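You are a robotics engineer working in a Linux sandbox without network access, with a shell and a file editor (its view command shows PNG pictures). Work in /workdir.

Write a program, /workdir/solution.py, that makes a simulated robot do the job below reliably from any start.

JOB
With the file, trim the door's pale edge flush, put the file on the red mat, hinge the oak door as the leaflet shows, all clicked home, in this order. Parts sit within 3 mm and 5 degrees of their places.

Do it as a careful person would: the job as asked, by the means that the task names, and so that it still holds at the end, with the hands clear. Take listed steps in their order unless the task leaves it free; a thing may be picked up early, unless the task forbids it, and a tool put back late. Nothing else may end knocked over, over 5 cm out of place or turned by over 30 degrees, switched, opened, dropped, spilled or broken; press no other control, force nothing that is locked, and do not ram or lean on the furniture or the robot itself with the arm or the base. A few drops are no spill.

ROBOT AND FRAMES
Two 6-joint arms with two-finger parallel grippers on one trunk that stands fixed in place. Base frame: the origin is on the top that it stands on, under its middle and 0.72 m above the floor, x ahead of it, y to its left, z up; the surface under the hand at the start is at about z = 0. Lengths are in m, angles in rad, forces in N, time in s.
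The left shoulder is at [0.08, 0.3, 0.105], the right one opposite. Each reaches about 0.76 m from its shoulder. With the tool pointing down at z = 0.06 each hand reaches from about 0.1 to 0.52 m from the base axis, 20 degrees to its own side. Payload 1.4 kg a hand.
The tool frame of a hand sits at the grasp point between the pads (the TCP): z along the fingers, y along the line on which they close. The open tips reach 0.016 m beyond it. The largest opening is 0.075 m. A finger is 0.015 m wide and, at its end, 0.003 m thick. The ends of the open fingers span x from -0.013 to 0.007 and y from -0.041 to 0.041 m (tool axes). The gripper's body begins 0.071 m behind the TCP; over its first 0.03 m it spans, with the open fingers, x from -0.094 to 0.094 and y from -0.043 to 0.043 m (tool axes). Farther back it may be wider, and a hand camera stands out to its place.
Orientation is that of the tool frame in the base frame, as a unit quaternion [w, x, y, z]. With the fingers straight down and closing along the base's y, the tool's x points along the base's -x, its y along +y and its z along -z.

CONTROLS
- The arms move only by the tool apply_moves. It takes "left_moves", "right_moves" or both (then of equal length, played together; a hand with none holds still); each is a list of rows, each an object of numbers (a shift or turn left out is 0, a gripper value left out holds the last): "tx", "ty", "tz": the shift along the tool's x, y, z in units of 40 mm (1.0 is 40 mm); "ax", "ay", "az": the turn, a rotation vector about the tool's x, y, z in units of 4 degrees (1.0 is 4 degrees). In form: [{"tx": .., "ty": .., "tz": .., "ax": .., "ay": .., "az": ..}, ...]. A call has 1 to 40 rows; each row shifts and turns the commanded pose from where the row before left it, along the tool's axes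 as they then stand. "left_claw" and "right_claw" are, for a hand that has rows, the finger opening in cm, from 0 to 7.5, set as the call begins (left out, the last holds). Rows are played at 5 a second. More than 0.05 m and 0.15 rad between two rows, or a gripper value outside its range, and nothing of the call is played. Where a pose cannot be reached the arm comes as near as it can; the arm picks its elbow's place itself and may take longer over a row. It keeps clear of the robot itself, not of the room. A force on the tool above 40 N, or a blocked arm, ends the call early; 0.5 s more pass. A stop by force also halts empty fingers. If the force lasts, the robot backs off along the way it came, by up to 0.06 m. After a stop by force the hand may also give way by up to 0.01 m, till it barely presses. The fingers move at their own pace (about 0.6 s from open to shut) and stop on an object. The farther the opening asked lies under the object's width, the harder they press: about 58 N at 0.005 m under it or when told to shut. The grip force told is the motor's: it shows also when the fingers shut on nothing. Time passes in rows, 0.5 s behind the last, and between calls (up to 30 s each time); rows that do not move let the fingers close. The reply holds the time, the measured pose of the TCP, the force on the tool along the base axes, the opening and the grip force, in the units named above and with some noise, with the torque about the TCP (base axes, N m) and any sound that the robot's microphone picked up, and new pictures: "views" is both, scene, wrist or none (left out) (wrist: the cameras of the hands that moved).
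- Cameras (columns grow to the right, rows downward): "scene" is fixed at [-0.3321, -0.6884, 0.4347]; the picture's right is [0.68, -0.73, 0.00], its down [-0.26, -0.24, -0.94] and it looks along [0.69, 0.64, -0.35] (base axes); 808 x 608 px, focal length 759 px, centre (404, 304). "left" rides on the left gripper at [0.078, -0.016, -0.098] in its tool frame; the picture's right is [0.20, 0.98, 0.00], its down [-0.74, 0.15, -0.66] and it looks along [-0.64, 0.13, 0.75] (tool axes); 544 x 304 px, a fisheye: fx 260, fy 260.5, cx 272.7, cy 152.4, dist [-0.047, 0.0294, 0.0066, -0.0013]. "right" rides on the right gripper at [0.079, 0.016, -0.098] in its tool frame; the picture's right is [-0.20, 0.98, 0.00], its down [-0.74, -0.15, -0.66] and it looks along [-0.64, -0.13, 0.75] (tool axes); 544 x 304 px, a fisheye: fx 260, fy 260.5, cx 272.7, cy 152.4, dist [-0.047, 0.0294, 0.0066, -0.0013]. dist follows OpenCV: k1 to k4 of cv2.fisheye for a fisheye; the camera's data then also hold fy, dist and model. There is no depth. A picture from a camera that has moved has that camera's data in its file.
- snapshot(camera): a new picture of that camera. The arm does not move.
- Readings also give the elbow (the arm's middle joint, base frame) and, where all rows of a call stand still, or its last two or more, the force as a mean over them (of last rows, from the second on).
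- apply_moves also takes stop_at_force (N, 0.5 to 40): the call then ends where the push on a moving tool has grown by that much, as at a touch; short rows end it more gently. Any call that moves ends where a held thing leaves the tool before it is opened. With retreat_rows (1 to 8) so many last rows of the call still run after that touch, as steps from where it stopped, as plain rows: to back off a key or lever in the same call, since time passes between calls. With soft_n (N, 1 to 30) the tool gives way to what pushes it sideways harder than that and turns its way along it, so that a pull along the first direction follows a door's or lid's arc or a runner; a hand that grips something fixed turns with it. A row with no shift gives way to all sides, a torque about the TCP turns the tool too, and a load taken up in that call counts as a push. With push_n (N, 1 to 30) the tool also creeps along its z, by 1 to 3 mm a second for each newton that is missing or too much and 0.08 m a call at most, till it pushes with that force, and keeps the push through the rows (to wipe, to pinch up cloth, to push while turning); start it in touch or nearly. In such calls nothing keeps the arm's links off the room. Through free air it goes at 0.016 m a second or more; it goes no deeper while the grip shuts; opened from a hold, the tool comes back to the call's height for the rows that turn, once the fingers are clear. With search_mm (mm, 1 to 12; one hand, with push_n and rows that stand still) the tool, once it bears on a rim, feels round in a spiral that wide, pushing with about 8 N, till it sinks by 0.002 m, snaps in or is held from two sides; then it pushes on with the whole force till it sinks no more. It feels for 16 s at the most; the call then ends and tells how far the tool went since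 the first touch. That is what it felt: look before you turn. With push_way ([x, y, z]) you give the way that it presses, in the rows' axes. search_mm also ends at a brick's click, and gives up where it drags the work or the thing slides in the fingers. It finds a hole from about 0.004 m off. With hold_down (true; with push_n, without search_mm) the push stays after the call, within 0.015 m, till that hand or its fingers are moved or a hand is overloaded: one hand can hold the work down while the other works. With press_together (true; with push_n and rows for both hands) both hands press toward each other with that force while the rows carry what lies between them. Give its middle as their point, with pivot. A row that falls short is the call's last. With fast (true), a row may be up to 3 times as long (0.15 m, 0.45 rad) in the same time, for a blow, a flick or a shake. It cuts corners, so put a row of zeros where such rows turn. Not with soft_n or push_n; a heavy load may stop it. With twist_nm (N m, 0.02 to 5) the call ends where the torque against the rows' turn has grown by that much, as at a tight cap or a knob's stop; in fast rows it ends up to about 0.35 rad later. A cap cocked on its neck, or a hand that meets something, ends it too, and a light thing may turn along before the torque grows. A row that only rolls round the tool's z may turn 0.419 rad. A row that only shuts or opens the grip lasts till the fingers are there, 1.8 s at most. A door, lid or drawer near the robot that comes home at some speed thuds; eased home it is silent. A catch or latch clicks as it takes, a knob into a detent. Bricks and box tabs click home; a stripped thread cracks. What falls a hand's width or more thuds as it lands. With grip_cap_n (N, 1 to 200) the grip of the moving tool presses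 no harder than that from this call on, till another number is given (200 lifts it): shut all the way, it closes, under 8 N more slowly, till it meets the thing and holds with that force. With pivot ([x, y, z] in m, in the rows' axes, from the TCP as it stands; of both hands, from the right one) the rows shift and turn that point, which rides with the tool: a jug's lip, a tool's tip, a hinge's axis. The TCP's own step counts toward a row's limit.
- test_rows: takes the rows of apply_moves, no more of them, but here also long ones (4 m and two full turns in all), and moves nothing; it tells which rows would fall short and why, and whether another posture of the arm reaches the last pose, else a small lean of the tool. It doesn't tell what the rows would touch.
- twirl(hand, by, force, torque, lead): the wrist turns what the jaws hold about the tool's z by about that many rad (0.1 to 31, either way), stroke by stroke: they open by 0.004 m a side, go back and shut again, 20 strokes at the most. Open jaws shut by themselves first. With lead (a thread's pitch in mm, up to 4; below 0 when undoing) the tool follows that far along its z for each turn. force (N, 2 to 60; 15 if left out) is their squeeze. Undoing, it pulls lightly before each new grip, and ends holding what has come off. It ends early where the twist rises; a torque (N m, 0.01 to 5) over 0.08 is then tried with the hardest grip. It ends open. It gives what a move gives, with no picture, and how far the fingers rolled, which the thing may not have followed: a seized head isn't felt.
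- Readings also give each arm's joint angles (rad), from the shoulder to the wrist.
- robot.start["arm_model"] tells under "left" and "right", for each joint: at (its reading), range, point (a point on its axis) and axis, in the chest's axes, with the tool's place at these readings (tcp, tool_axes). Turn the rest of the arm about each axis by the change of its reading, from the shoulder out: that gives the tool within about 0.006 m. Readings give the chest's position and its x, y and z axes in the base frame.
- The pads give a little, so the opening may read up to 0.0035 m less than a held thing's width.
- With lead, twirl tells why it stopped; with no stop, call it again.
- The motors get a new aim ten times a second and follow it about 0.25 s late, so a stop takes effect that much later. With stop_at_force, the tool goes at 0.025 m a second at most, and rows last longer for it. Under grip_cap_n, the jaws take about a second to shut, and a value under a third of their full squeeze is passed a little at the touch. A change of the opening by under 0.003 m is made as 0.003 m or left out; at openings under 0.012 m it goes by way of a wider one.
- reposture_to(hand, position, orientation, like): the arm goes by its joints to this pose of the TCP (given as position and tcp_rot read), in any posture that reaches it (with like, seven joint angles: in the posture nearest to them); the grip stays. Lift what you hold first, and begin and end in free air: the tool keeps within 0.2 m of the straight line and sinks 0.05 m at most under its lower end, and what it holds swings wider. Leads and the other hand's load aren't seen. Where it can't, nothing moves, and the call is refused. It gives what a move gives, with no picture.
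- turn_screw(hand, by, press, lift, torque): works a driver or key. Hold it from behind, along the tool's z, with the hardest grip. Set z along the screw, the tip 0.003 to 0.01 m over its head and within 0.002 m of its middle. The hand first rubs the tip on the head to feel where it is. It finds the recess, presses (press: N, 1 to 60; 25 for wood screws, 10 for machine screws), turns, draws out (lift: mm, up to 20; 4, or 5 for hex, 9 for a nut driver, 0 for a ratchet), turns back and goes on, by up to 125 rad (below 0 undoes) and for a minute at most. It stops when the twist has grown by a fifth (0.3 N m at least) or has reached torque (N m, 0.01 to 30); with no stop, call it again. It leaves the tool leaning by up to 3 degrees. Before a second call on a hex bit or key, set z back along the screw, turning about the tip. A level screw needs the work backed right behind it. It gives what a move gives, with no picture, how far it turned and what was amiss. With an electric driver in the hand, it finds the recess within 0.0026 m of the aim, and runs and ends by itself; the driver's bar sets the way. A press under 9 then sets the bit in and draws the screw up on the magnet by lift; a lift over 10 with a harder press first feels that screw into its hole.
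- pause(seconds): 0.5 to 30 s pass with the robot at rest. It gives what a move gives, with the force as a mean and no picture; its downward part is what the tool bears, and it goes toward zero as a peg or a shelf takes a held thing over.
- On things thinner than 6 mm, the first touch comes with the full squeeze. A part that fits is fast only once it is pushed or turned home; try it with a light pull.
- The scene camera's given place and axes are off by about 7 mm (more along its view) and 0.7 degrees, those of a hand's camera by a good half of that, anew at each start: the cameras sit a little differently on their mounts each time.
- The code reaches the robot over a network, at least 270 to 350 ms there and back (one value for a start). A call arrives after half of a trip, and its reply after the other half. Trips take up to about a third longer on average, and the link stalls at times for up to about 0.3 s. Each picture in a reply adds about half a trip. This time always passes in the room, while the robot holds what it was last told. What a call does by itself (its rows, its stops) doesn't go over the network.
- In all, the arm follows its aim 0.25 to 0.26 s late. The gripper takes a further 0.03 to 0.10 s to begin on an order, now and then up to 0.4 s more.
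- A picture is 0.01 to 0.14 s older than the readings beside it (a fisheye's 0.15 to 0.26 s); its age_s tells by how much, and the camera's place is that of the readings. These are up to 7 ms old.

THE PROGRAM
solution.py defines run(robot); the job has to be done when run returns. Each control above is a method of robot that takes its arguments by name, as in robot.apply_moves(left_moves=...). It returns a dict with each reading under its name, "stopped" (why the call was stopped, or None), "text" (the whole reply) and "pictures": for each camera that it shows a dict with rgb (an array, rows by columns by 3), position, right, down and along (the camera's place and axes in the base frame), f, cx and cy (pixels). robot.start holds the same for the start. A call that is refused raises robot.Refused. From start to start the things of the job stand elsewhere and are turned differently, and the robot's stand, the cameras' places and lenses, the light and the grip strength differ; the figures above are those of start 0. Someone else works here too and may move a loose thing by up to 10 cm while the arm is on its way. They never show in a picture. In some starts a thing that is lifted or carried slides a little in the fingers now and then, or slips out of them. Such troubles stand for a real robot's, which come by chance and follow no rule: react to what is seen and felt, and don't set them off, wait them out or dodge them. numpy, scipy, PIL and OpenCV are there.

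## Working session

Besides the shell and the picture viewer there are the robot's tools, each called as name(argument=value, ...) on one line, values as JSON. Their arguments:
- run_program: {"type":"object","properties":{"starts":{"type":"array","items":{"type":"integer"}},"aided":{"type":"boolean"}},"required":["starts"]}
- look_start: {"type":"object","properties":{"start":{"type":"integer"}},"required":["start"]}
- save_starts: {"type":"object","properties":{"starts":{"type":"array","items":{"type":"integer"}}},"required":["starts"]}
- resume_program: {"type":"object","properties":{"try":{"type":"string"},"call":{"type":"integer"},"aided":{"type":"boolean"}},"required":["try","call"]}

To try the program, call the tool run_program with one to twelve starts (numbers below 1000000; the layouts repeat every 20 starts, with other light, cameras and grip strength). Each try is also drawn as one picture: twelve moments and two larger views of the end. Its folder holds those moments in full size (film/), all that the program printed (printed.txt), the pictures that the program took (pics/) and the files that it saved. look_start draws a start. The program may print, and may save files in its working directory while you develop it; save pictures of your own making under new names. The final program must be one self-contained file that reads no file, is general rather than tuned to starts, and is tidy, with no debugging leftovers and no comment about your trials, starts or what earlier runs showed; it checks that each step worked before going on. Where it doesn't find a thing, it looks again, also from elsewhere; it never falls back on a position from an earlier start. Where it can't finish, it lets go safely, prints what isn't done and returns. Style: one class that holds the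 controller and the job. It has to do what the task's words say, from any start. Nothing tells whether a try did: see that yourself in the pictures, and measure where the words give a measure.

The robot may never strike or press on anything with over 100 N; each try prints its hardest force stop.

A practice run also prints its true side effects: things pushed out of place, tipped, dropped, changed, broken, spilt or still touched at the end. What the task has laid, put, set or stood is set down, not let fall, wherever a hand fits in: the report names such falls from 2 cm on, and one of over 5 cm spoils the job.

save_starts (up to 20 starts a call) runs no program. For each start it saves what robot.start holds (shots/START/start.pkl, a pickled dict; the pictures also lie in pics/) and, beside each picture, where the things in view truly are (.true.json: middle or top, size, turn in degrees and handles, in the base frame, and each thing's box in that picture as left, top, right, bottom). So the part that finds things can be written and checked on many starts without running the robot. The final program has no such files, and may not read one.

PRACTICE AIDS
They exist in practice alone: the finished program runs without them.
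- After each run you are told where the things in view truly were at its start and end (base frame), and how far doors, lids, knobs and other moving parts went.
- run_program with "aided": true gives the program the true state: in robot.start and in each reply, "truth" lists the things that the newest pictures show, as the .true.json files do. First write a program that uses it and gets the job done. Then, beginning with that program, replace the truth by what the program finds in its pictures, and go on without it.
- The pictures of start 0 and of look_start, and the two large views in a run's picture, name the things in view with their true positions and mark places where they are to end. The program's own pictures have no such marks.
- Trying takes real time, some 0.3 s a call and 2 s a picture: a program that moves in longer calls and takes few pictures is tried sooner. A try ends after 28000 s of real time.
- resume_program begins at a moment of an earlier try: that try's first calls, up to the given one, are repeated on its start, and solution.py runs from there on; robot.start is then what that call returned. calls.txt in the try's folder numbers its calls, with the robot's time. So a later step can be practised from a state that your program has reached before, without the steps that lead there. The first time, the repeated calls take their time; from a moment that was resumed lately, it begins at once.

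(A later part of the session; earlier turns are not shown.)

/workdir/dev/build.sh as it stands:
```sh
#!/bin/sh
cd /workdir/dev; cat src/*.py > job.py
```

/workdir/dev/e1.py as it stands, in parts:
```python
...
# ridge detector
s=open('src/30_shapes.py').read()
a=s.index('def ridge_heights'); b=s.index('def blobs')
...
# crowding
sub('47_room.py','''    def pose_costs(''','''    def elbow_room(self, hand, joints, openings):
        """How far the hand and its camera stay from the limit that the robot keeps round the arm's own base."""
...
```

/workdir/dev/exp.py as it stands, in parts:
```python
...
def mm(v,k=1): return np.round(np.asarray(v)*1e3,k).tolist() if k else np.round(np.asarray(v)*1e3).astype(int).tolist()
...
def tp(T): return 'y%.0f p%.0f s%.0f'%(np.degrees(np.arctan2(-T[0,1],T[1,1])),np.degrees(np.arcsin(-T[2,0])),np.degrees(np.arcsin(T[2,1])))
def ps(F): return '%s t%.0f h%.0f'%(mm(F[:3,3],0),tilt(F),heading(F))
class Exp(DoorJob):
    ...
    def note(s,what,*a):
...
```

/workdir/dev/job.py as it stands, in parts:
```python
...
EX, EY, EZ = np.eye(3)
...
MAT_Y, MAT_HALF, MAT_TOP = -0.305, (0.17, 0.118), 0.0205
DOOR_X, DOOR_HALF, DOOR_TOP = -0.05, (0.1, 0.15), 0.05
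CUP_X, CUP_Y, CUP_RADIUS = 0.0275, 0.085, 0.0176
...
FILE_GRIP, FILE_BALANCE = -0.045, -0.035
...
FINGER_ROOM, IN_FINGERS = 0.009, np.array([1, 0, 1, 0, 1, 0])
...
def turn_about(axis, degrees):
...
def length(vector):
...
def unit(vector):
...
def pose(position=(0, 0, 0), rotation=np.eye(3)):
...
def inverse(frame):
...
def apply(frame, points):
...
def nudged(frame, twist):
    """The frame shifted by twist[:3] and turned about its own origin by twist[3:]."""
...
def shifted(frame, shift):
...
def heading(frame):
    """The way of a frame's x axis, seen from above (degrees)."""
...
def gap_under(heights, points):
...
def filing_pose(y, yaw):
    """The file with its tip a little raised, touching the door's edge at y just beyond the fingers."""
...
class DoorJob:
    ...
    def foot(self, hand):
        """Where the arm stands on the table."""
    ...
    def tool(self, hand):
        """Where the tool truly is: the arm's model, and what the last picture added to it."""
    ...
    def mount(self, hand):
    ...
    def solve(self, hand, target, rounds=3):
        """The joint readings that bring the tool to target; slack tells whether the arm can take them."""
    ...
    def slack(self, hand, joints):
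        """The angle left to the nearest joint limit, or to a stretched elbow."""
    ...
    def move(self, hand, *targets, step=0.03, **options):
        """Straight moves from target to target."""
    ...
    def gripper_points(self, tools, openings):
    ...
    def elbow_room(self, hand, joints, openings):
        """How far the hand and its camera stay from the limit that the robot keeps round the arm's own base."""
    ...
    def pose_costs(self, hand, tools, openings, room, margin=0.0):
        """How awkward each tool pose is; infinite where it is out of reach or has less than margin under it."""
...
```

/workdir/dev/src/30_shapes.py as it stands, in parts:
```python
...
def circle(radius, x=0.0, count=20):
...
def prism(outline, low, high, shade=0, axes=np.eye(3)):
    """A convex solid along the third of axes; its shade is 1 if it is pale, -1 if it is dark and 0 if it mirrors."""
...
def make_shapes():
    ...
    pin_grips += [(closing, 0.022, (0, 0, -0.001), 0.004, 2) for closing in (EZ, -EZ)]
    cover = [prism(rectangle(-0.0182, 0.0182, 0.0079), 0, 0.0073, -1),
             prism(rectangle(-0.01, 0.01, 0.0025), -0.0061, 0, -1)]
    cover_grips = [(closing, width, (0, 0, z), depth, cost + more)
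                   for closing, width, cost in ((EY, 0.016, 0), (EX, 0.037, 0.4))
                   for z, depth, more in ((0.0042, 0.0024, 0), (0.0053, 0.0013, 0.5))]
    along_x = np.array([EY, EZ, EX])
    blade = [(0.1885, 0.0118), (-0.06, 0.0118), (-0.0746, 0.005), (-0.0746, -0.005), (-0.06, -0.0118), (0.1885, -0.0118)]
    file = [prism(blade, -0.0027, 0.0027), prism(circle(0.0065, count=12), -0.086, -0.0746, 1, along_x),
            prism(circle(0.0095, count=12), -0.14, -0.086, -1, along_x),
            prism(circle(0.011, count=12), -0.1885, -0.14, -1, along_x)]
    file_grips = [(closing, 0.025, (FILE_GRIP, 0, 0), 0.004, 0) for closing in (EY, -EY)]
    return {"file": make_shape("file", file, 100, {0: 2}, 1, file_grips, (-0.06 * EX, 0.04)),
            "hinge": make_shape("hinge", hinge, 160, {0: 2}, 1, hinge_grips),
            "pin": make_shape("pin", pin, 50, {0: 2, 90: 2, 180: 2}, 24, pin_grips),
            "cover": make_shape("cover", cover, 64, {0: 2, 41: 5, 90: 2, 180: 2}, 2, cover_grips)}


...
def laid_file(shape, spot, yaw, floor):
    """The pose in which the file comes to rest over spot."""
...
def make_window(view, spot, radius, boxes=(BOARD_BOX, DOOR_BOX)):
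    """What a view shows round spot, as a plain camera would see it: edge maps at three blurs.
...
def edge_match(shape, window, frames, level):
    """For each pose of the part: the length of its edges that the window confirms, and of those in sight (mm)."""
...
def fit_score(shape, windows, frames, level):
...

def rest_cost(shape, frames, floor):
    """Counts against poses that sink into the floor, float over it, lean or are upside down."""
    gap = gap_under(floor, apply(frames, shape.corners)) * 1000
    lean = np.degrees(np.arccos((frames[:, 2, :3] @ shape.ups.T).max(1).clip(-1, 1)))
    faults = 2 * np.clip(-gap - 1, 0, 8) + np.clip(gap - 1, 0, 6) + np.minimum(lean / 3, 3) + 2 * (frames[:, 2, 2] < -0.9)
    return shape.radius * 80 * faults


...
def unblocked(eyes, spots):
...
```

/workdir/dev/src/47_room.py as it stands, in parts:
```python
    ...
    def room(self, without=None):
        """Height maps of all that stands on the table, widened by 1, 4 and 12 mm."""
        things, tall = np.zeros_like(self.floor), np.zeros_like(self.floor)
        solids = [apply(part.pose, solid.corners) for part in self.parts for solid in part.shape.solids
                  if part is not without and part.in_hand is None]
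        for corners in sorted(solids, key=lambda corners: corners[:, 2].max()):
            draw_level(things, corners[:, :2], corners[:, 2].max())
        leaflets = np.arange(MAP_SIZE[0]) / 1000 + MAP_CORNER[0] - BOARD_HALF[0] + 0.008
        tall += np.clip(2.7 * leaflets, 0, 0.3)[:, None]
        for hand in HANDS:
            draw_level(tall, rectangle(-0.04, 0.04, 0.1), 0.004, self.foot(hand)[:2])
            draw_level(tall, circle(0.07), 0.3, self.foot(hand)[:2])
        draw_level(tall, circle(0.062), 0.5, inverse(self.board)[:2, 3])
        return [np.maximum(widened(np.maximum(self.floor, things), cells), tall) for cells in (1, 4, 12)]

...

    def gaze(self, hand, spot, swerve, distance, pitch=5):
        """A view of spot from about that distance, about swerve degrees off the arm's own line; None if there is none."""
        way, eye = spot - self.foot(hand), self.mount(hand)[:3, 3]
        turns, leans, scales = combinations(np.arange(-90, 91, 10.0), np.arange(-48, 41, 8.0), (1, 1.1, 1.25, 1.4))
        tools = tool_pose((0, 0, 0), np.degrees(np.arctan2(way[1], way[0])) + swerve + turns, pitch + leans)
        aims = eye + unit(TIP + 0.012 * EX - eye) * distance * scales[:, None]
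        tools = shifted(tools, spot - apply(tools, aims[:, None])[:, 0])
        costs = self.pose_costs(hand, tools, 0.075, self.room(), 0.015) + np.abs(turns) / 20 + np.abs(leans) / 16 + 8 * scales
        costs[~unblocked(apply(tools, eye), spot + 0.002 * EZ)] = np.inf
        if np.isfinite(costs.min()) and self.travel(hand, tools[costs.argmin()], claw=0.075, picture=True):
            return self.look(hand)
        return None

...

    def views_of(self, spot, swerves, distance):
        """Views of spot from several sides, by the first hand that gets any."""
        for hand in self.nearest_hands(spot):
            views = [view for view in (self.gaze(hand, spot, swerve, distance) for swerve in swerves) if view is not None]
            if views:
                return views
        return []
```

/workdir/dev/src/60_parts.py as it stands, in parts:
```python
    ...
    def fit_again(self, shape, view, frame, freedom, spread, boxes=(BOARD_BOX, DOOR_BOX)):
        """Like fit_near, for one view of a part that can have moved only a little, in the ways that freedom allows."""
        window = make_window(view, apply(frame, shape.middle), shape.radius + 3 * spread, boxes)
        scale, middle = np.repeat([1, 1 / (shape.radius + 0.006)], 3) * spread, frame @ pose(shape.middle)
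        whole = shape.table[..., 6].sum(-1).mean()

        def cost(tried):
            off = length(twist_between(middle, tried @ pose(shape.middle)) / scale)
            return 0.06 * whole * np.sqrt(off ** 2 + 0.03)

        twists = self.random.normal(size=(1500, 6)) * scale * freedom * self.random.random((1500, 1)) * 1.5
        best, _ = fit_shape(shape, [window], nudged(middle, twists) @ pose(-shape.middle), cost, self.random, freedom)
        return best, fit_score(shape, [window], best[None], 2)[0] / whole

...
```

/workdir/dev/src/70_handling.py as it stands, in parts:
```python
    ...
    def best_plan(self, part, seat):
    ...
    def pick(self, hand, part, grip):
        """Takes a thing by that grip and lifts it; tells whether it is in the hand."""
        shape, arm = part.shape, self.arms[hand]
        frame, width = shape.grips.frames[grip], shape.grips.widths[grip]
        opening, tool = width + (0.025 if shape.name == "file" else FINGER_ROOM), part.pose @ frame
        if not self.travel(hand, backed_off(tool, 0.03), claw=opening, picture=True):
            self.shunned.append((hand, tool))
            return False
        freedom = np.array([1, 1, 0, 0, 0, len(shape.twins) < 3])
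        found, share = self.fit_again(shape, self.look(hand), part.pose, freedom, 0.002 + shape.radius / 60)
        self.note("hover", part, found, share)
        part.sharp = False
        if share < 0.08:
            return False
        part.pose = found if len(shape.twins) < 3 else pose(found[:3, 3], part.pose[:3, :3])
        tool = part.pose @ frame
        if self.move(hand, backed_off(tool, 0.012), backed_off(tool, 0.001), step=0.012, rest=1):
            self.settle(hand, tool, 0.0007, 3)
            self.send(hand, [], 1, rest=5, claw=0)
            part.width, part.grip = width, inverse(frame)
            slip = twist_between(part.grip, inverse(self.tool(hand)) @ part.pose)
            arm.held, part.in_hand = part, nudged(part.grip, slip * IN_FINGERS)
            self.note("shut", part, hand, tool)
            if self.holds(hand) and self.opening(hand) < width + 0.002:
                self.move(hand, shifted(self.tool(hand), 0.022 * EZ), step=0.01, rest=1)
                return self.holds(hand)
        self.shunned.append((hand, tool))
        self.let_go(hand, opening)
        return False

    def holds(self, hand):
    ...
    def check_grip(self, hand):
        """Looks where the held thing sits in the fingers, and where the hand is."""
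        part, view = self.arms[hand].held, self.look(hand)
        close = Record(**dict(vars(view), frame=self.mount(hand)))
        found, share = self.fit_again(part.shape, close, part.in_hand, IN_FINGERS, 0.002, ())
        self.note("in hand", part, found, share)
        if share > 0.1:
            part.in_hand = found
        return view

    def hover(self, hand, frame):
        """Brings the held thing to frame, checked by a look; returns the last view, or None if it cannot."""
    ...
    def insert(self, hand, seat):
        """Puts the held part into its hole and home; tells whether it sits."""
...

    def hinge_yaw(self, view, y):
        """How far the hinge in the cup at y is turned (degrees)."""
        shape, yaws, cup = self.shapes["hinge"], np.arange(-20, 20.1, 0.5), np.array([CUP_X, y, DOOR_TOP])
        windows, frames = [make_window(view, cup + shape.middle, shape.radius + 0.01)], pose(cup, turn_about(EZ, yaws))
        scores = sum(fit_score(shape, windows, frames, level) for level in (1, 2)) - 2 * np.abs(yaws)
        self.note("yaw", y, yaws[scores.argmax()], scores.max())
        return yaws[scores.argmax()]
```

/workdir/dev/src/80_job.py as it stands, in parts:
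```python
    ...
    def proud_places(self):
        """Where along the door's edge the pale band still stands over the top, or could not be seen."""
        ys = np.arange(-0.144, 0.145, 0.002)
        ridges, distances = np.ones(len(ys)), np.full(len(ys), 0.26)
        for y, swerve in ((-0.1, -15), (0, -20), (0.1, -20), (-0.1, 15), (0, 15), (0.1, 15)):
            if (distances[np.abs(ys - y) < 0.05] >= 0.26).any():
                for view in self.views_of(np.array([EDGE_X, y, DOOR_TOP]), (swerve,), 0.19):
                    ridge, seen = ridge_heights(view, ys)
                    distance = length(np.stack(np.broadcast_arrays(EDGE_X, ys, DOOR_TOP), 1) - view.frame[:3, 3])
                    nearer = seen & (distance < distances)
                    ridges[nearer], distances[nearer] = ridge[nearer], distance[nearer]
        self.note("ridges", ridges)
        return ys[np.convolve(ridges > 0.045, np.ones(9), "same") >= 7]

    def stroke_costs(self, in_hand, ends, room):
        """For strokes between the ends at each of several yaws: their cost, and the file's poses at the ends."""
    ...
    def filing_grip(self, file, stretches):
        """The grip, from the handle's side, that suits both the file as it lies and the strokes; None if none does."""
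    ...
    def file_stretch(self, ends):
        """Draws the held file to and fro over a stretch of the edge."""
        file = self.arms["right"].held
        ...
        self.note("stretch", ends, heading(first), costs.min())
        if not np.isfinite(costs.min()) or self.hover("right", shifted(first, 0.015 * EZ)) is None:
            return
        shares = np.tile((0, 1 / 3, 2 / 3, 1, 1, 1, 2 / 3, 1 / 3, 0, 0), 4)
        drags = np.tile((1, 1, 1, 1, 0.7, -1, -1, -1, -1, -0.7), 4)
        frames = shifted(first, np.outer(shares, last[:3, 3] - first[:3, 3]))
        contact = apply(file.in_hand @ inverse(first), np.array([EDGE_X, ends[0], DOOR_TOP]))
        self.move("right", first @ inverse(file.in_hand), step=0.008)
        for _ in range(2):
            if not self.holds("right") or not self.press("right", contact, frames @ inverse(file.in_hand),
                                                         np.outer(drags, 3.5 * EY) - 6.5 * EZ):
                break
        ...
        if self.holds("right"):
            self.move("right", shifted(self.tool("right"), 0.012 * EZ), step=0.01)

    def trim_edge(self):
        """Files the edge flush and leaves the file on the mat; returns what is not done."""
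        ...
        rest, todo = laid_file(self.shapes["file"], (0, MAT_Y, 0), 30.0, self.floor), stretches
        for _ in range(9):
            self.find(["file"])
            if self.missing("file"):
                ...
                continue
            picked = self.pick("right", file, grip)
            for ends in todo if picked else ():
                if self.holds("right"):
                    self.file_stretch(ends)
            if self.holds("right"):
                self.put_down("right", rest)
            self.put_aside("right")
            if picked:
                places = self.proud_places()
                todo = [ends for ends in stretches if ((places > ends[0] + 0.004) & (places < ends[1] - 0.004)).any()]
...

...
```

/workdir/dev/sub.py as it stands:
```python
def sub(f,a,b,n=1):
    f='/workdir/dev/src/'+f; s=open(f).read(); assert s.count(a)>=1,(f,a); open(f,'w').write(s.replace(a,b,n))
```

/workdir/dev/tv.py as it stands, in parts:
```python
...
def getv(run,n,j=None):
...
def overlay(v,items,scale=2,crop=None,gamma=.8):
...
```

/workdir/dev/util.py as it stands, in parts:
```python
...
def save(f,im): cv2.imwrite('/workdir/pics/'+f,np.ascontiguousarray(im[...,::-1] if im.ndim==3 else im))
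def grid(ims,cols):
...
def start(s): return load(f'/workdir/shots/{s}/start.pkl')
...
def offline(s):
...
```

View /workdir/pics/a.png

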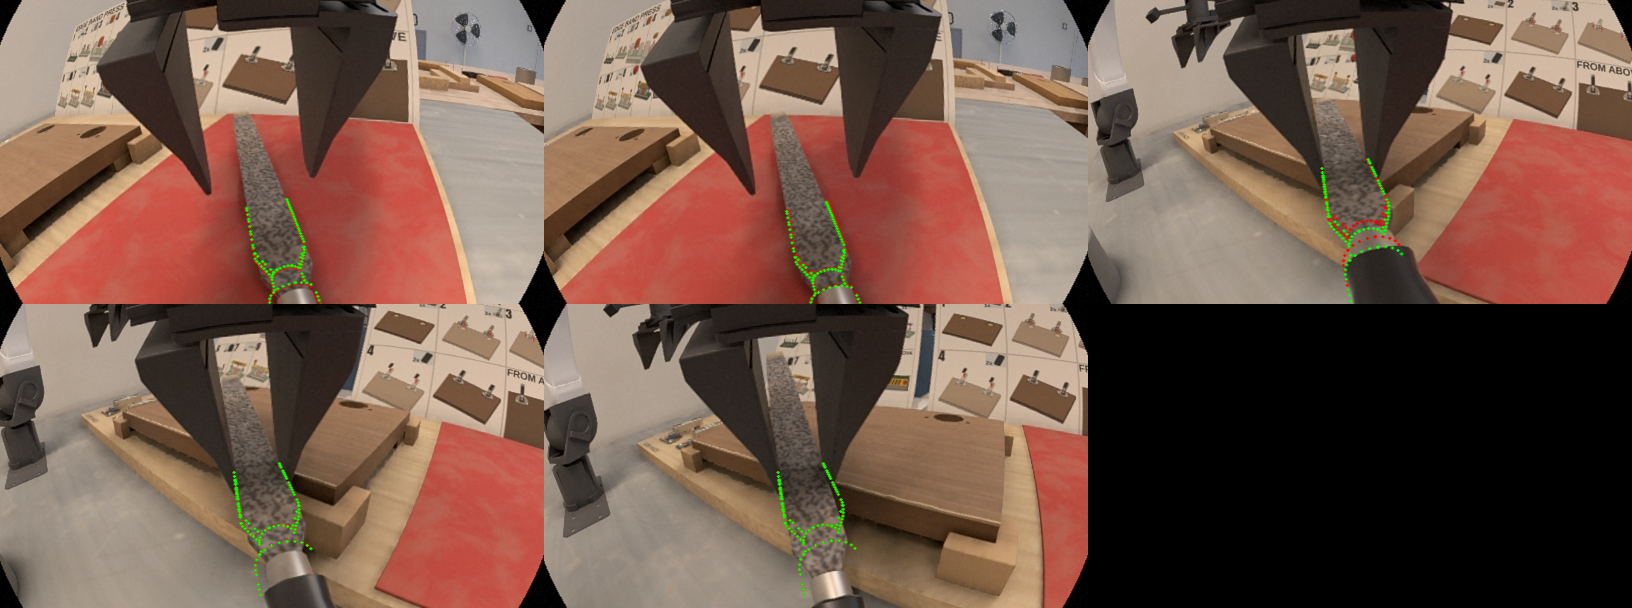

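```bash
cd /workdir/dev; python - <<'E'
from sub import sub
sub('30_shapes.py','(-0.06 * EX, 0.04)','(-0.078 * EX, 0.028)')
sub('60_parts.py','''        whole = shape.table[..., 6].sum(-1).mean()
''','''        whole = max(edge_match(shape, window, frame[None], 2)[1][0], 0.3 * shape.table[..., 6].sum(-1).mean())
''')
E
sh build.sh; cat > t30.py <<'E'
from tv import *
j=offline(6); f=j.shapes['file']; ims=[]
for n in (34,38,39,41,42,44):
    v=getv('023_start26',n); t=[t for t in v.truth if t['name']=='file'][0]
    for k in range(3):
      if v.held: F=v.tool@v.held[1]; G,sh=j.fit_again(f,Record(**dict(vars(v),frame=v.mount)),v.held[1],IN_FINGERS,.008,()); G=v.tool@G
      else: F=[p[1] for p in v.parts if p[0]=='file'][0]; G,sh=j.fit_again(f,v,F,np.array([1,1,0,0,0,1]),.005)
      print(n,ps(F),ps(G),'%.2f'%sh,mm(np.array(t['centre'])-v.origin),t['tilt'],t['yaw'])
    ims.append(overlay(v,[(f,G,(0,255,0))],3,(apply(G,f.middle),80)))
save('a.png',grid(ims,3))
E
python t30.py
```

```text
34 [8, -300, 29] t2 h30 [-1, -306, 29] t2 h29 0.26 [0.0, -305.0, 28.0] 1 30.0
34 [8, -300, 29] t2 h30 [-1, -306, 29] t2 h29 0.26 [0.0, -305.0, 28.0] 1 30.0
34 [8, -300, 29] t2 h30 [-1, -306, 29] t2 h29 0.26 [0.0, -305.0, 28.0] 1 30.0
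38 [-150, -126, 68] t3 h50 [-149, -124, 70] t9 h50 0.05 [-153.0, -130.0, 66.0] 1 51.0
38 [-150, -126, 68] t3 h50 [-153, -128, 72] t6 h50 0.03 [-153.0, -130.0, 66.0] 1 51.0
38 [-150, -126, 68] t3 h50 [-153, -129, 72] t6 h50 0.03 [-153.0, -130.0, 66.0] 1 51.0
39 [-150, -95, 54] t3 h50 [-156, -103, 55] t5 h51 0.13 [-153.0, -98.0, 56.0] 8 52.0
39 [-150, -95, 54] t3 h50 [-156, -103, 55] t5 h51 0.13 [-153.0, -98.0, 56.0] 8 52.0
39 [-150, -95, 54] t3 h50 [-156, -103, 55] t5 h51 0.13 [-153.0, -98.0, 56.0] 8 52.0
41 [-156, -85, 63] t1 h49 [-162, -93, 67] t8 h49 0.08 [-160.0, -89.0, 65.0] 10 50.0
41 [-156, -85, 63] t1 h49 [-164, -95, 68] t6 h49 0.10 [-160.0, -89.0, 65.0] 10 50.0
41 [-156, -85, 63] t1 h49 [-162, -93, 67] t8 h49 0.08 [-160.0, -89.0, 65.0] 10 50.0
42 [-156, -33, 67] t3 h50 [-157, -34, 49] t4 h50 0.00 [-159.0, -38.0, 69.0] 19 50.0
42 [-156, -33, 67] t3 h50 [-161, -39, 65] t14 h50 0.12 [-159.0, -38.0, 69.0] 19 50.0
42 [-156, -33, 67] t3 h50 [-161, -39, 69] t18 h50 0.13 [-159.0, -38.0, 69.0] 19 50.0
44 [-151, -34, 67] t3 h50 [-157, -41, 73] t21 h50 0.18 [-155.0, -39.0, 69.0] 19 51.0
44 [-151, -34, 67] t3 h50 [-156, -40, 65] t14 h50 0.18 [-155.0, -39.0, 69.0] 19 51.0
44 [-151, -34, 67] t3 h50 [-156, -39, 64] t14 h50 0.19 [-155.0, -39.0, 69.0] 19 51.0
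```

View /workdir/pics/a.png

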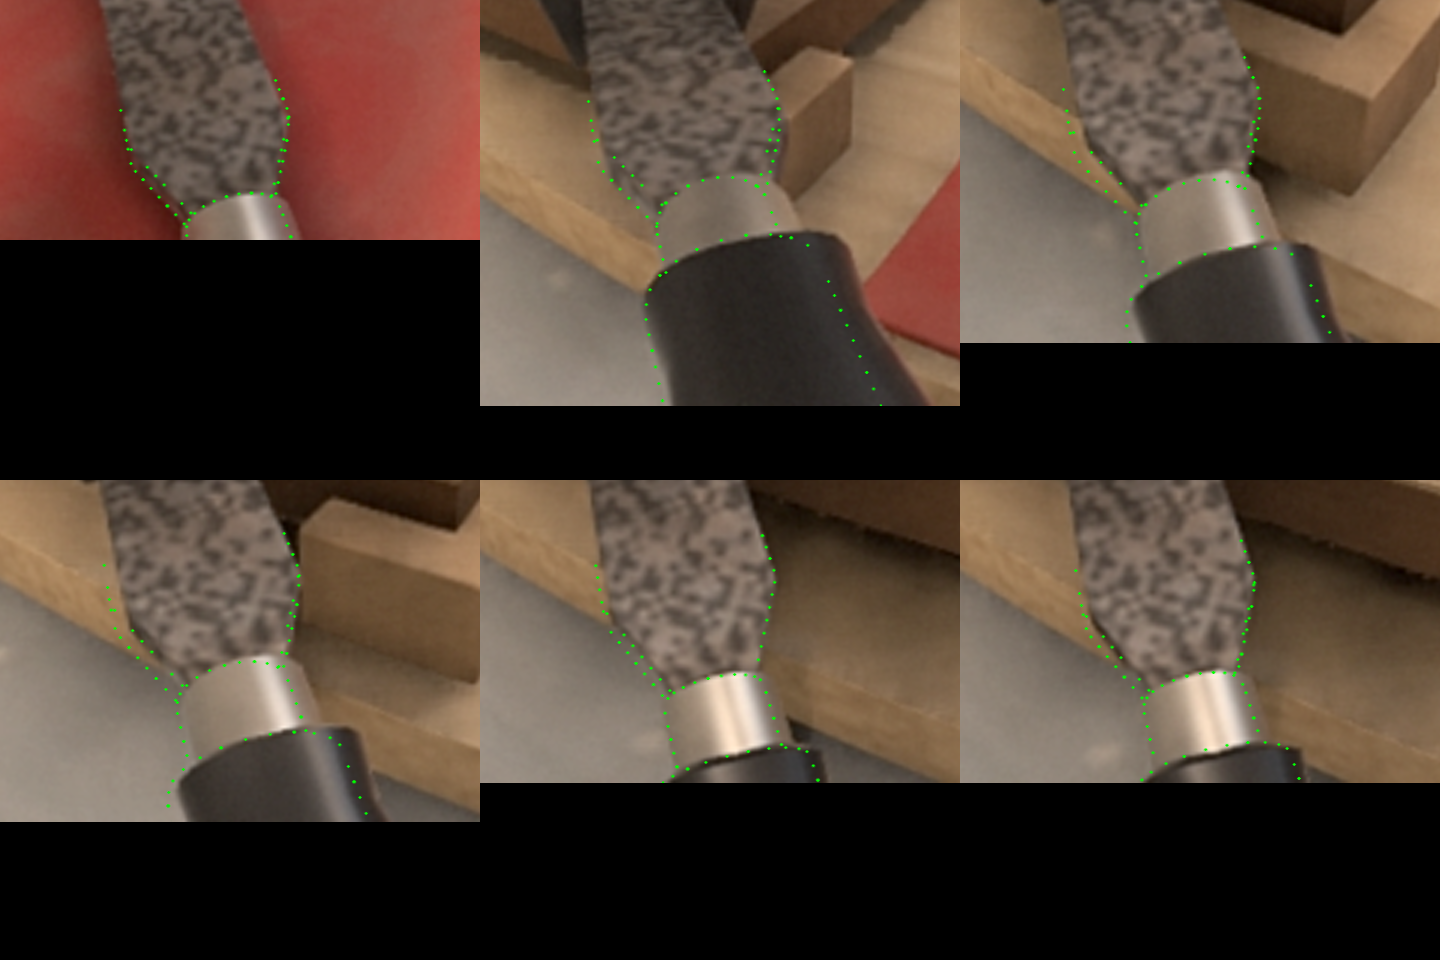

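```bash
cd /workdir/dev; cat > e2.py <<'E'
from sub import sub
sub('30_shapes.py','prism(circle(0.0065, count=12), -0.086','prism(circle(0.0073, count=12), -0.086')
sub('30_shapes.py','prism(circle(0.0095, count=12), -0.14','prism(circle(0.0105, count=12), -0.14')
sub('30_shapes.py','(FILE_GRIP, 0, 0), 0.004, 0)','(FILE_GRIP, 0, 0), 0.0055, 0)')
sub('30_shapes.py','''def rest_cost(''','''def best_turn(shape, view, pivot, axis, frame, angles, boxes=()):
    """The one of the angles (degrees) about axis through pivot that makes the part's pose suit the view, and that pose."""
    frames = pose(pivot, turn_about(axis, angles)) @ shifted(frame, -pivot)
    middles = apply(frames, shape.middle)
    windows = [make_window(view, middles.mean(0), shape.radius + length(np.ptp(middles, axis=0)) / 2, boxes)]
    best = np.argmax(sum(fit_score(shape, windows, frames, level) for level in (1, 2)) - 0.3 * np.abs(angles))
    return angles[best], frames[best]


def rest_cost(''')
sub('70_handling.py','''        found, share = self.fit_again(part.shape, close, part.in_hand, IN_FINGERS, 0.002, ())
''','''        if part.shape.name == "file":
            pinch = apply(part.grip, FILE_GRIP * EX)
            part.creep, part.in_hand = best_turn(part.shape, close, pinch, EY, part.taken, np.arange(-30, 30.1, 1))
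            self.note("in hand", part, part.in_hand, part.creep)
            return view
        found, share = self.fit_again(part.shape, close, part.in_hand, IN_FINGERS, 0.002, ())
''')
sub('70_handling.py','''            arm.held, part.in_hand = part, nudged(part.grip, slip * IN_FINGERS)
''','''            arm.held, part.in_hand = part, nudged(part.grip, slip * IN_FINGERS)
            part.taken = part.in_hand
''')
sub('70_handling.py','0.002 + shape.radius / 60)','0.006 if shape.name == "file" else 0.0025)')
s=open('src/70_handling.py').read()
a=s.index('    def hinge_yaw')
s=s[:a]+'''    def hinge_yaw(self, view, y):
        """How far the hinge in the cup at y is turned (degrees)."""
        cup = np.array([CUP_X, y, DOOR_TOP])
        yaw = best_turn(self.shapes["hinge"], view, cup, EZ, pose(cup), np.arange(-20, 20.1, 0.5))[0]
        self.note("yaw", y, yaw)
        return yaw

'''
open('src/70_handling.py','w').write(s)
# facing
sub('47_room.py','''    def gaze(self, hand, spot, swerve, distance, pitch=5):
        """A view of spot from about that distance, about swerve degrees off the arm's own line; None if there is none."""
        way, eye = spot - self.foot(hand), self.mount(hand)[:3, 3]
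''','''    def gaze(self, hand, spot, swerve, distance, ahead=False):
        """A view of spot from about that distance; None if there is none.

        It looks about swerve degrees off the arm's own line or, with ahead, off the board's x axis.
        """
        way, eye = EX if ahead else spot - self.foot(hand), self.mount(hand)[:3, 3]
''')
sub('47_room.py','pitch + leans','5 + leans')
sub('47_room.py','''        costs[~unblocked(apply(tools, eye), spot + 0.002 * EZ)] = np.inf
''','''        eyes = apply(tools, eye)
        costs[~unblocked(eyes, spot + 0.002 * EZ) | ahead & (unit(spot - eyes)[:, 0] < 0.38)] = np.inf
''')
sub('47_room.py','def views_of(self, spot, swerves, distance):','def views_of(self, spot, swerves, distance, ahead=False):')
sub('47_room.py','''            views = [view for view in (self.gaze(hand, spot, swerve, distance) for swerve in swerves) if view is not None]
''','''            views = list(filter(None, (self.gaze(hand, spot, swerve, distance, ahead) for swerve in swerves)))
''')
sub('80_job.py','((-0.1, -15), (0, -20), (0.1, -20), (-0.1, 15), (0, 15), (0.1, 15))','((-0.1, 10), (0, 20), (0.1, 25), (-0.12, -10), (0.12, -10), (-0.05, 30), (0.05, -20))')
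sub('80_job.py','(swerve,), 0.19)','(swerve,), 0.18, True)')
sub('80_job.py','ridges > 0.045','ridges > 0.1')
sub('80_job.py','''        """Draws the held file to and fro over a stretch of the edge."""''','''        """Draws the held file to and fro over a stretch of the edge; tells whether the grip was still fit for it."""''')
sub('80_job.py','''        if not np.isfinite(costs.min()) or self.hover("right", shifted(first, 0.015 * EZ)) is None:
            return
''','''        if not np.isfinite(costs.min()) or self.hover("right", shifted(first, 0.015 * EZ)) is None:
            return self.holds("right")
        if abs(file.creep) > 8:
            return False
''')
sub('80_job.py','''        for _ in range(2):
            if not self.holds("right") or''','''        for _ in range(3):
            if not self.holds("right") or''')
sub('80_job.py','3.5 * EY) - 6.5 * EZ','3 * EY) - 5.5 * EZ')
sub('80_job.py','''            self.move("right", shifted(self.tool("right"), 0.012 * EZ), step=0.01)
''','''            self.move("right", shifted(self.tool("right"), 0.012 * EZ), step=0.01)
        return self.holds("right")
''')
sub('80_job.py','''            picked = self.pick("right", file, grip)
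            for ends in todo if picked else ():
                if self.holds("right"):
                    self.file_stretch(ends)
''','''            if self.pick("right", file, grip):
                while todo and self.file_stretch(todo[0]):
                    todo = todo[1:]
''')
sub('80_job.py','''            if picked:
''','''            if not todo:
''')
sub('80_job.py','for _ in range(9):','for _ in range(20):')
E
python e2.py; sh build.sh; cat > ../solution.py <<'E'
import sys; sys.path.insert(0,'/workdir/dev')
from exp import *
def run(robot): Exp(robot).run()
E
cp ../solution.py full.py; cat > t31.py <<'E'
from tv import *
import time
j=Exp(Record(start=start(6),Refused=Exception),resume='/workdir/runs/023_start26/ck_trim.pkl')
for a in j.arms.values(): print(a.parked)
f=j.shapes['file']
bounds = np.linspace(0.014 - DOOR_HALF[1], DOOR_HALF[1] - 0.014, 7)
st = [(first - 0.006, last + 0.006) for first, last in zip(bounds, bounds[1:])]
rest=laid_file(f,(0,MAT_Y,0),30.,j.floor); b0=j.board.copy()
for bx,by in ((.319,-.02),(.369,.08),(.369,.03),(.319,.08),(.369,-.07),(.369,.13),(.369,-.02)):
    j.board=pose((bx,by,0)); j.parts=[]; j.arms['right'].errors[:2]=0
    p=Record(shape=f,pose=rest,sharp=True,seated=False,in_hand=None); j.parts=[p]; t=time.time()
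    g=j.filing_grip(p,st); G=f.grips.frames[g]; room=j.room(p); out=[]
    for e in st:
        c,F=j.stroke_costs(inverse(G),e,room); out.append('%d(%.1f)'%(heading(F[c.argmin(),0]),c.min()))
    print(bx,by,g,tp(rest@G),out,round(time.time()-t,1))
j.board=b0
p.pose=laid_file(f,(-.239,.003,0),81.,j.floor); print(j.filing_grip(p,st)); q=j.best_plan(p,rest); print(q.cost,q.hand,tp(p.pose@f.grips.frames[q.grip]))
E
python t31.py
```

```text
False
True
0.319 -0.02 40 y30 p19 s0 ['9(2.3)', '29(1.5)', '50(0.8)', '55(0.9)', '65(1.1)', '65(1.1)'] 0.4
0.369 0.08 39 y30 p23 s0 ['50(0.9)', '50(0.9)', '50(0.9)', '50(0.9)', '50(1.0)', '50(1.0)'] 0.4
0.369 0.03 39 y30 p23 s0 ['29(1.5)', '50(0.9)', '50(0.9)', '50(0.9)', '50(0.9)', '50(1.0)'] 0.4
0.319 0.08 40 y30 p19 s0 ['50(0.8)', '55(0.9)', '65(1.1)', '65(1.1)', '65(1.1)', '-45(inf)'] 0.2
0.369 -0.07 39 y30 p23 s0 ['-19(3.9)', '5(2.3)', '24(1.6)', '50(0.9)', '50(0.9)', '50(0.9)'] 0.3
0.369 0.13 39 y30 p23 s0 ['50(0.9)', '50(0.9)', '50(0.9)', '50(1.0)', '50(1.1)', '75(4.2)'] 0.3
0.369 -0.02 39 y30 p23 s0 ['9(2.3)', '29(1.5)', '50(0.9)', '50(0.9)', '50(0.9)', '50(0.9)'] 0.4
39
0.2769551927806998 right y81 p3 s0
```

```bash
cd /workdir/dev; cat > t31.py <<'E'
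from tv import *
import time
j=Exp(Record(start=start(6),Refused=Exception),resume='/workdir/runs/023_start26/ck_trim.pkl')
f=j.shapes['file']
bounds = np.linspace(0.014 - DOOR_HALF[1], DOOR_HALF[1] - 0.014, 7)
st = [(first - 0.006, last + 0.006) for first, last in zip(bounds, bounds[1:])]
rest=laid_file(f,(0,MAT_Y,0),30.,j.floor); b0=j.board.copy()
for bx,by in ((.319,-.02),(.319,.08),(.369,-.07),(.369,.13)):
    j.board=pose((bx,by,0)); j.parts=[]; j.arms['right'].errors[:2]=0
    p=Record(shape=f,pose=rest,sharp=True,seated=False,in_hand=None); j.parts=[p]; room=j.room(p)
    for g in range(36,42):
        G=f.grips.frames[g]; out=[]
        for e in st:
            c,F=j.stroke_costs(inverse(G),e,room); out.append('%d(%.1f)'%(heading(F[c.argmin(),0]),c.min()))
        T=(rest@G)[None]
        print(bx,by,g,tp(rest@G),j.pose_costs('right',T,.05,room),j.elbow_room('right',j.solve('right',T),.05)*1e3,out)
print(j.arms['right'].errors*57.3)
E
python t31.py
```

```text
0.319 -0.02 36 y30 p35 s0 [0.88] [26.65] ['5(3.7)', '24(2.8)', '45(2.3)', '55(2.4)', '65(2.9)', '70(3.2)']
0.319 -0.02 37 y30 p30 s0 [0.67] [27.69] ['5(3.1)', '24(2.3)', '45(2.4)', '55(2.5)', '65(2.9)', '70(3.3)']
0.319 -0.02 38 y30 p26 s0 [0.55] [28.98] ['5(2.8)', '24(2.0)', '45(1.3)', '55(2.6)', '65(3.0)', '65(3.0)']
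0.319 -0.02 39 y30 p23 s0 [0.44] [30.67] ['5(2.5)', '24(1.7)', '50(1.0)', '55(1.1)', '65(3.2)', '65(3.2)']
0.319 -0.02 40 y30 p19 s0 [0.35] [33.02] ['9(2.3)', '29(1.5)', '50(0.8)', '55(0.9)', '65(1.1)', '65(1.1)']
0.319 -0.02 41 y30 p15 s0 [0.28] [36.01] ['9(1.9)', '29(1.2)', '50(0.6)', '55(0.7)', '59(0.8)', '65(0.9)']
0.319 0.08 36 y30 p35 s0 [inf] [-10.05] ['50(2.1)', '55(2.4)', '65(2.9)', '70(3.2)', '70(3.2)', '70(3.2)']
0.319 0.08 37 y30 p30 s0 [inf] [-7.37] ['50(1.9)', '55(2.4)', '65(2.9)', '70(3.3)', '15(2.8)', '75(3.8)']
0.319 0.08 38 y30 p26 s0 [inf] [-4.19] ['50(1.2)', '55(2.5)', '65(3.0)', '65(3.0)', '15(2.6)', '-45(inf)']
0.319 0.08 39 y30 p23 s0 [inf] [-0.23] ['50(1.0)', '55(1.1)', '65(3.2)', '65(3.2)', '19(2.2)', '-45(inf)']
0.319 0.08 40 y30 p19 s0 [1.91] [4.67] ['50(0.8)', '55(0.9)', '65(1.1)', '65(1.1)', '65(1.1)', '-45(inf)']
0.319 0.08 41 y30 p15 s0 [1.38] [10.39] ['50(0.6)', '55(0.7)', '65(0.9)', '59(0.8)', '65(1.0)', '-45(inf)']
0.369 -0.07 36 y30 p35 s0 [0.87] [97.32] ['-19(5.7)', '5(3.3)', '19(2.8)', '45(2.2)', '50(2.1)', '50(2.1)']
0.369 -0.07 37 y30 p30 s0 [0.68] [98.3] ['-34(5.0)', '5(2.8)', '24(2.2)', '34(1.9)', '34(1.9)', '34(1.9)']
0.369 -0.07 38 y30 p26 s0 [0.56] [99.5] ['-19(4.4)', '5(2.5)', '24(1.9)', '50(1.2)', '50(1.1)', '50(1.1)']
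0.369 -0.07 39 y30 p23 s0 [0.46] [100.99] ['-19(3.9)', '5(2.3)', '24(1.6)', '50(0.9)', '50(0.9)', '50(0.9)']
0.369 -0.07 40 y30 p19 s0 [0.38] [102.96] ['-24(3.4)', '5(2.1)', '29(1.3)', '50(0.7)', '50(0.7)', '50(0.7)']
0.369 -0.07 41 y30 p15 s0 [0.31] [105.42] ['-24(3.0)', '9(1.7)', '29(1.1)', '50(0.6)', '50(0.6)', '50(0.6)']
0.369 0.13 36 y30 p35 s0 [0.76] [47.8] ['50(1.9)', '50(2.1)', '50(2.1)', '50(2.1)', '50(2.1)', '50(2.2)']
0.369 0.13 37 y30 p30 s0 [0.56] [50.82] ['50(1.8)', '34(1.9)', '34(1.9)', '34(1.9)', '34(2.0)', '55(2.6)']
0.369 0.13 38 y30 p26 s0 [0.43] [54.38] ['50(1.1)', '50(1.1)', '50(1.2)', '50(1.2)', '50(1.2)', '65(3.3)']
0.369 0.13 39 y30 p23 s0 [0.33] [58.65] ['50(0.9)', '50(0.9)', '50(0.9)', '50(1.0)', '50(1.1)', '75(4.2)']
0.369 0.13 40 y30 p19 s0 [0.25] [63.75] ['50(0.7)', '50(0.7)', '50(0.8)', '50(0.8)', '59(1.2)', '-45(inf)']
0.369 0.13 41 y30 p15 s0 [0.19] [69.58] ['50(0.6)', '50(0.6)', '50(0.6)', '50(0.7)', '75(3.4)', '-45(inf)']
[ 0.    0.   -0.02  0.86 -0.11 -0.75 -1.03  2.32  0.25  0.05  0.15  0.65  1.87  0.23 -0.36  0.01 -0.01 -0.92]
```

```bash
cd /workdir/dev; cat > t32.py <<'E'
from tv import *
j=Exp(Record(start=start(6),Refused=Exception),resume='/workdir/runs/023_start26/ck_trim.pkl')
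f=j.shapes['file']; j.board=pose((.319,.08,0)); j.parts=[]; j.arms['right'].errors[:2]=0; room=j.room()
print(j.arms['right'].limits.T)
for g in (38,40):
  for yaw in (20,40,55,65,75,85):
    T=filing_pose(np.array([.085,.142]),np.array([yaw,yaw])*1.)@f.grips.frames[g]; q=j.solve('right',T); P=j.gripper_points(T,.025)
    print(g,yaw,q[1],j.slack('right',q),j.slack('right',j.solve('right',shifted(T,.03*EZ))),gap_under(room[0],P)*1e3,gap_under(room[1],P)*1e3)
E
python t32.py
```

```text
[[-2.58 -1.54  0.03 -1.54  0.03 -2.06]
 [ 3.02  2.06  3.05  1.54  3.11  2.06]]
38 20 [1.47 1.06 0.49 1.35 2.01 1.07] [0.5  0.09] [ 0.38 -0.15] [  18.24 -214.67] [   2.93 -214.67]
38 40 [1.45 0.79 1.   0.94 1.89 0.69] [0.77 0.59] [0.65 0.46] [  18.09 -189.77] [   2.78 -189.77]
38 55 [1.43 0.68 1.2  0.77 1.76 0.43] [0.9  0.76] [0.79 0.65] [  17.87 -149.86] [  -1.26 -149.86]
38 65 [1.41 0.62 1.3  0.69 1.67 0.25] [0.96 0.84] [0.85 0.73] [  11.21 -130.81] [  -1.54 -130.81]
38 75 [1.38 0.55 1.42 0.63 1.56 0.08] [1.01 0.91] [0.89 0.79] [  10.56 -131.46] [  -2.2  -131.46]
38 85 [ 1.33  0.35  1.73  0.52  1.44 -0.11] [1.07 1.02] [0.95 0.9 ] [7.74 7.74] [-7.82 -7.82]
40 20 [1.43 1.19 0.25 1.54 1.87 1.05] [ 0.37 -0.15] [ 0.24 -0.15] [  10.79 -211.18] [   2.11 -211.18]
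40 40 [1.42 0.96 0.65 1.22 1.79 0.69] [0.57 0.25] [ 0.45 -0.15] [  10.65 -201.23] [   1.97 -201.23]
40 55 [1.4  0.84 0.89 1.05 1.69 0.43] [0.68 0.48] [0.56 0.31] [  10.43 -152.2 ] [   1.75 -152.2 ]
40 65 [1.39 0.77 1.   0.97 1.62 0.26] [0.73 0.56] [0.62 0.43] [  10.15 -152.49] [   1.47 -152.49]
40 75 [1.38 0.7  1.14 0.9  1.55 0.08] [0.77 0.64] [0.66 0.51] [   9.49 -138.39] [  -2.91 -138.39]
40 85 [ 1.34  0.46  1.52  0.75  1.46 -0.11] [0.86 0.78] [0.74 0.67] [6.22 6.22] [-7.97 -7.97]
```

```bash
cd /workdir/dev; python - <<'E'
from sub import sub
sub('47_room.py','circle(0.07), 0.3','circle(0.058), 0.3')
E
sh build.sh; sed -i 's/for bx,by in .*/for bx,by in ((.319,.08),(.369,.13)):/; s/^print(j.arms.*/print(j.arms["left"].errors[:3])/' t31.py; python t31.py
```

```text
0.319 0.08 36 y30 p35 s0 [inf] [-10.05] ['50(2.1)', '55(2.4)', '65(2.9)', '70(3.2)', '70(3.2)', '50(2.1)']
0.319 0.08 37 y30 p30 s0 [inf] [-7.37] ['50(1.9)', '55(2.4)', '65(2.9)', '70(3.3)', '15(2.8)', '50(2.3)']
0.319 0.08 38 y30 p26 s0 [inf] [-4.19] ['50(1.2)', '55(2.5)', '65(3.0)', '65(3.0)', '15(2.6)', '50(1.2)']
0.319 0.08 39 y30 p23 s0 [inf] [-0.23] ['50(1.0)', '55(1.1)', '65(3.2)', '65(3.2)', '19(2.2)', '50(1.0)']
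0.319 0.08 40 y30 p19 s0 [1.91] [4.67] ['50(0.8)', '55(0.9)', '65(1.1)', '65(1.1)', '65(1.1)', '50(1.0)']
0.319 0.08 41 y30 p15 s0 [1.38] [10.39] ['50(0.6)', '55(0.7)', '65(0.9)', '59(0.8)', '65(1.0)', '65(1.2)']
0.369 0.13 36 y30 p35 s0 [0.76] [47.8] ['50(1.9)', '50(2.1)', '50(2.1)', '50(2.1)', '50(2.1)', '50(2.2)']
0.369 0.13 37 y30 p30 s0 [0.56] [50.82] ['50(1.8)', '34(1.9)', '34(1.9)', '34(1.9)', '34(2.0)', '55(2.6)']
0.369 0.13 38 y30 p26 s0 [0.43] [54.38] ['50(1.1)', '50(1.1)', '50(1.2)', '50(1.2)', '50(1.2)', '65(3.3)']
0.369 0.13 39 y30 p23 s0 [0.33] [58.65] ['50(0.9)', '50(0.9)', '50(0.9)', '50(1.0)', '50(1.1)', '75(4.2)']
0.369 0.13 40 y30 p19 s0 [0.25] [63.75] ['50(0.7)', '50(0.7)', '50(0.8)', '50(0.8)', '59(1.2)', '-45(inf)']
0.369 0.13 41 y30 p15 s0 [0.19] [69.58] ['50(0.6)', '50(0.6)', '50(0.6)', '50(0.7)', '75(3.4)', '-45(inf)']
[ 0.01 -0.   -0.  ]
```

run_program(starts=[26,27], aided=true)

```text
start 26: the program ran to its end; ended at 1978 s after 525 calls; force stops 1, the hardest at 40 N; side effects: none; picture: runs/027_start26/film.png
truly, at the start (base frame, m): file middle [0.369, -0.275, 0.028], turned 30.0 degrees; small oak door middle [0.319, 0.03, 0.041], turned -90.0 degrees; red mat top [0.369, -0.275, 0.021], turned -90.0 degrees; cup hinge middle [0.275, 0.265, 0.023], turned -90.0 degrees; cup hinge middle [0.275, 0.365, 0.023], turned -90.0 degrees; expanding pin middle [0.369, 0.24, 0.017], turned -90.0 degrees; expanding pin middle [0.369, 0.285, 0.017], turned -90.0 degrees; arm cover middle [0.444, 0.265, 0.019], turned -90.0 degrees; expanding pin middle [0.369, 0.33, 0.017], turned -90.0 degrees; expanding pin middle [0.369, 0.375, 0.017], turned -90.0 degrees; arm cover middle [0.444, 0.315, 0.019], turned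 -90.0 degrees; press leaflet middle [0.644, 0.255, 0.133], turned -90.0 degrees; hinge leaflet middle [0.644, -0.195, 0.133], turned -90.0 degrees; door job board middle [0.369, 0.03, 0.021], turned -90.0 degrees
truly, at the end (base frame, m): file middle [0.372, -0.275, 0.028], turned 30.0 degrees; small oak door middle [0.293, 0.179, 0.047], turned -78.0 degrees; red mat top [0.369, -0.276, 0.021], turned -90.0 degrees; cup hinge middle [0.412, 0.118, 0.055], turned -78.0 degrees; cup hinge middle [0.377, 0.284, 0.055], turned -78.0 degrees; expanding pin middle [0.383, 0.087, 0.054], turned -120.0 degrees; expanding pin middle [0.373, 0.134, 0.054], turned -120.0 degrees; arm cover middle [0.444, 0.265, 0.019], turned -90.0 degrees; expanding pin middle [0.322, 0.418, 0.024], turned 32.0 degrees; expanding pin middle [0.347, 0.253, 0.054], turned -104.0 degrees; arm cover middle [0.444, 0.315, 0.019], turned -90.0 degrees; press leaflet middle [0.644, 0.255, 0.133], turned -90.0 degrees; door job board middle [0.369, 0.029, 0.021], turned -90.0 degrees
Not done: not every pin is fitted, and the steps after that are left.

start 27: the program ran to its end; ended at 3194 s after 942 calls; force stops 1, the hardest at 40 N; side effects: none; picture: runs/027_start27/film.png
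truly, at the start (base frame, m): file middle [0.319, -0.225, 0.028], turned 30.0 degrees; small oak door middle [0.269, 0.08, 0.041], turned -90.0 degrees; red mat top [0.319, -0.225, 0.021], turned -90.0 degrees; cup hinge middle [0.225, 0.315, 0.023], turned -90.0 degrees; cup hinge middle [0.144, 0.437, 0.016], turned -76.0 degrees; expanding pin middle [0.319, 0.29, 0.017], turned -90.0 degrees; expanding pin middle [0.319, 0.335, 0.017], turned -90.0 degrees; arm cover middle [0.394, 0.315, 0.019], turned -90.0 degrees; expanding pin middle [0.319, 0.38, 0.017], turned -90.0 degrees; expanding pin middle [0.319, 0.425, 0.017], turned -90.0 degrees; arm cover middle [0.394, 0.365, 0.019], turned -90.0 degrees; press leaflet middle [0.594, 0.305, 0.133], turned -90.0 degrees; hinge leaflet middle [0.594, -0.145, 0.133], turned -90.0 degrees; door job board middle [0.319, 0.08, 0.021], turned -90.0 degrees; rough pine batten middle [0.81, -0.282, 0.014], turned 90.0 degrees; white spirit bottle middle [0.76, 0.06, 0.122], turned 70.0 degrees
truly, at the end (base frame, m): file middle [0.322, -0.222, 0.028], turned 30.0 degrees; small oak door middle [0.27, 0.079, 0.041], turned -90.0 degrees; red mat top [0.32, -0.225, 0.021], turned -90.0 degrees; cup hinge middle [0.373, 0.165, 0.056], turned -89.0 degrees; cup hinge middle [0.362, -0.027, 0.056], turned -146.0 degrees; expanding pin middle [0.338, 0.018, 0.053], turned -64.0 degrees; expanding pin middle [0.338, 0.188, 0.052], turned -123.0 degrees; arm cover middle [0.395, 0.315, 0.019], turned -90.0 degrees; expanding pin middle [0.251, -0.009, 0.057], turned -87.0 degrees; expanding pin middle [0.338, 0.14, 0.052], turned -135.0 degrees; arm cover middle [0.395, 0.365, 0.019], turned -90.0 degrees; press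 leaflet middle [0.594, 0.305, 0.133], turned -90.0 degrees; door job board middle [0.32, 0.08, 0.021], turned -90.0 degrees; hinge leaflet middle [0.594, -0.145, 0.133], turned -90.0 degrees
Not done: not every pin is fitted, and the steps after that are left.
```

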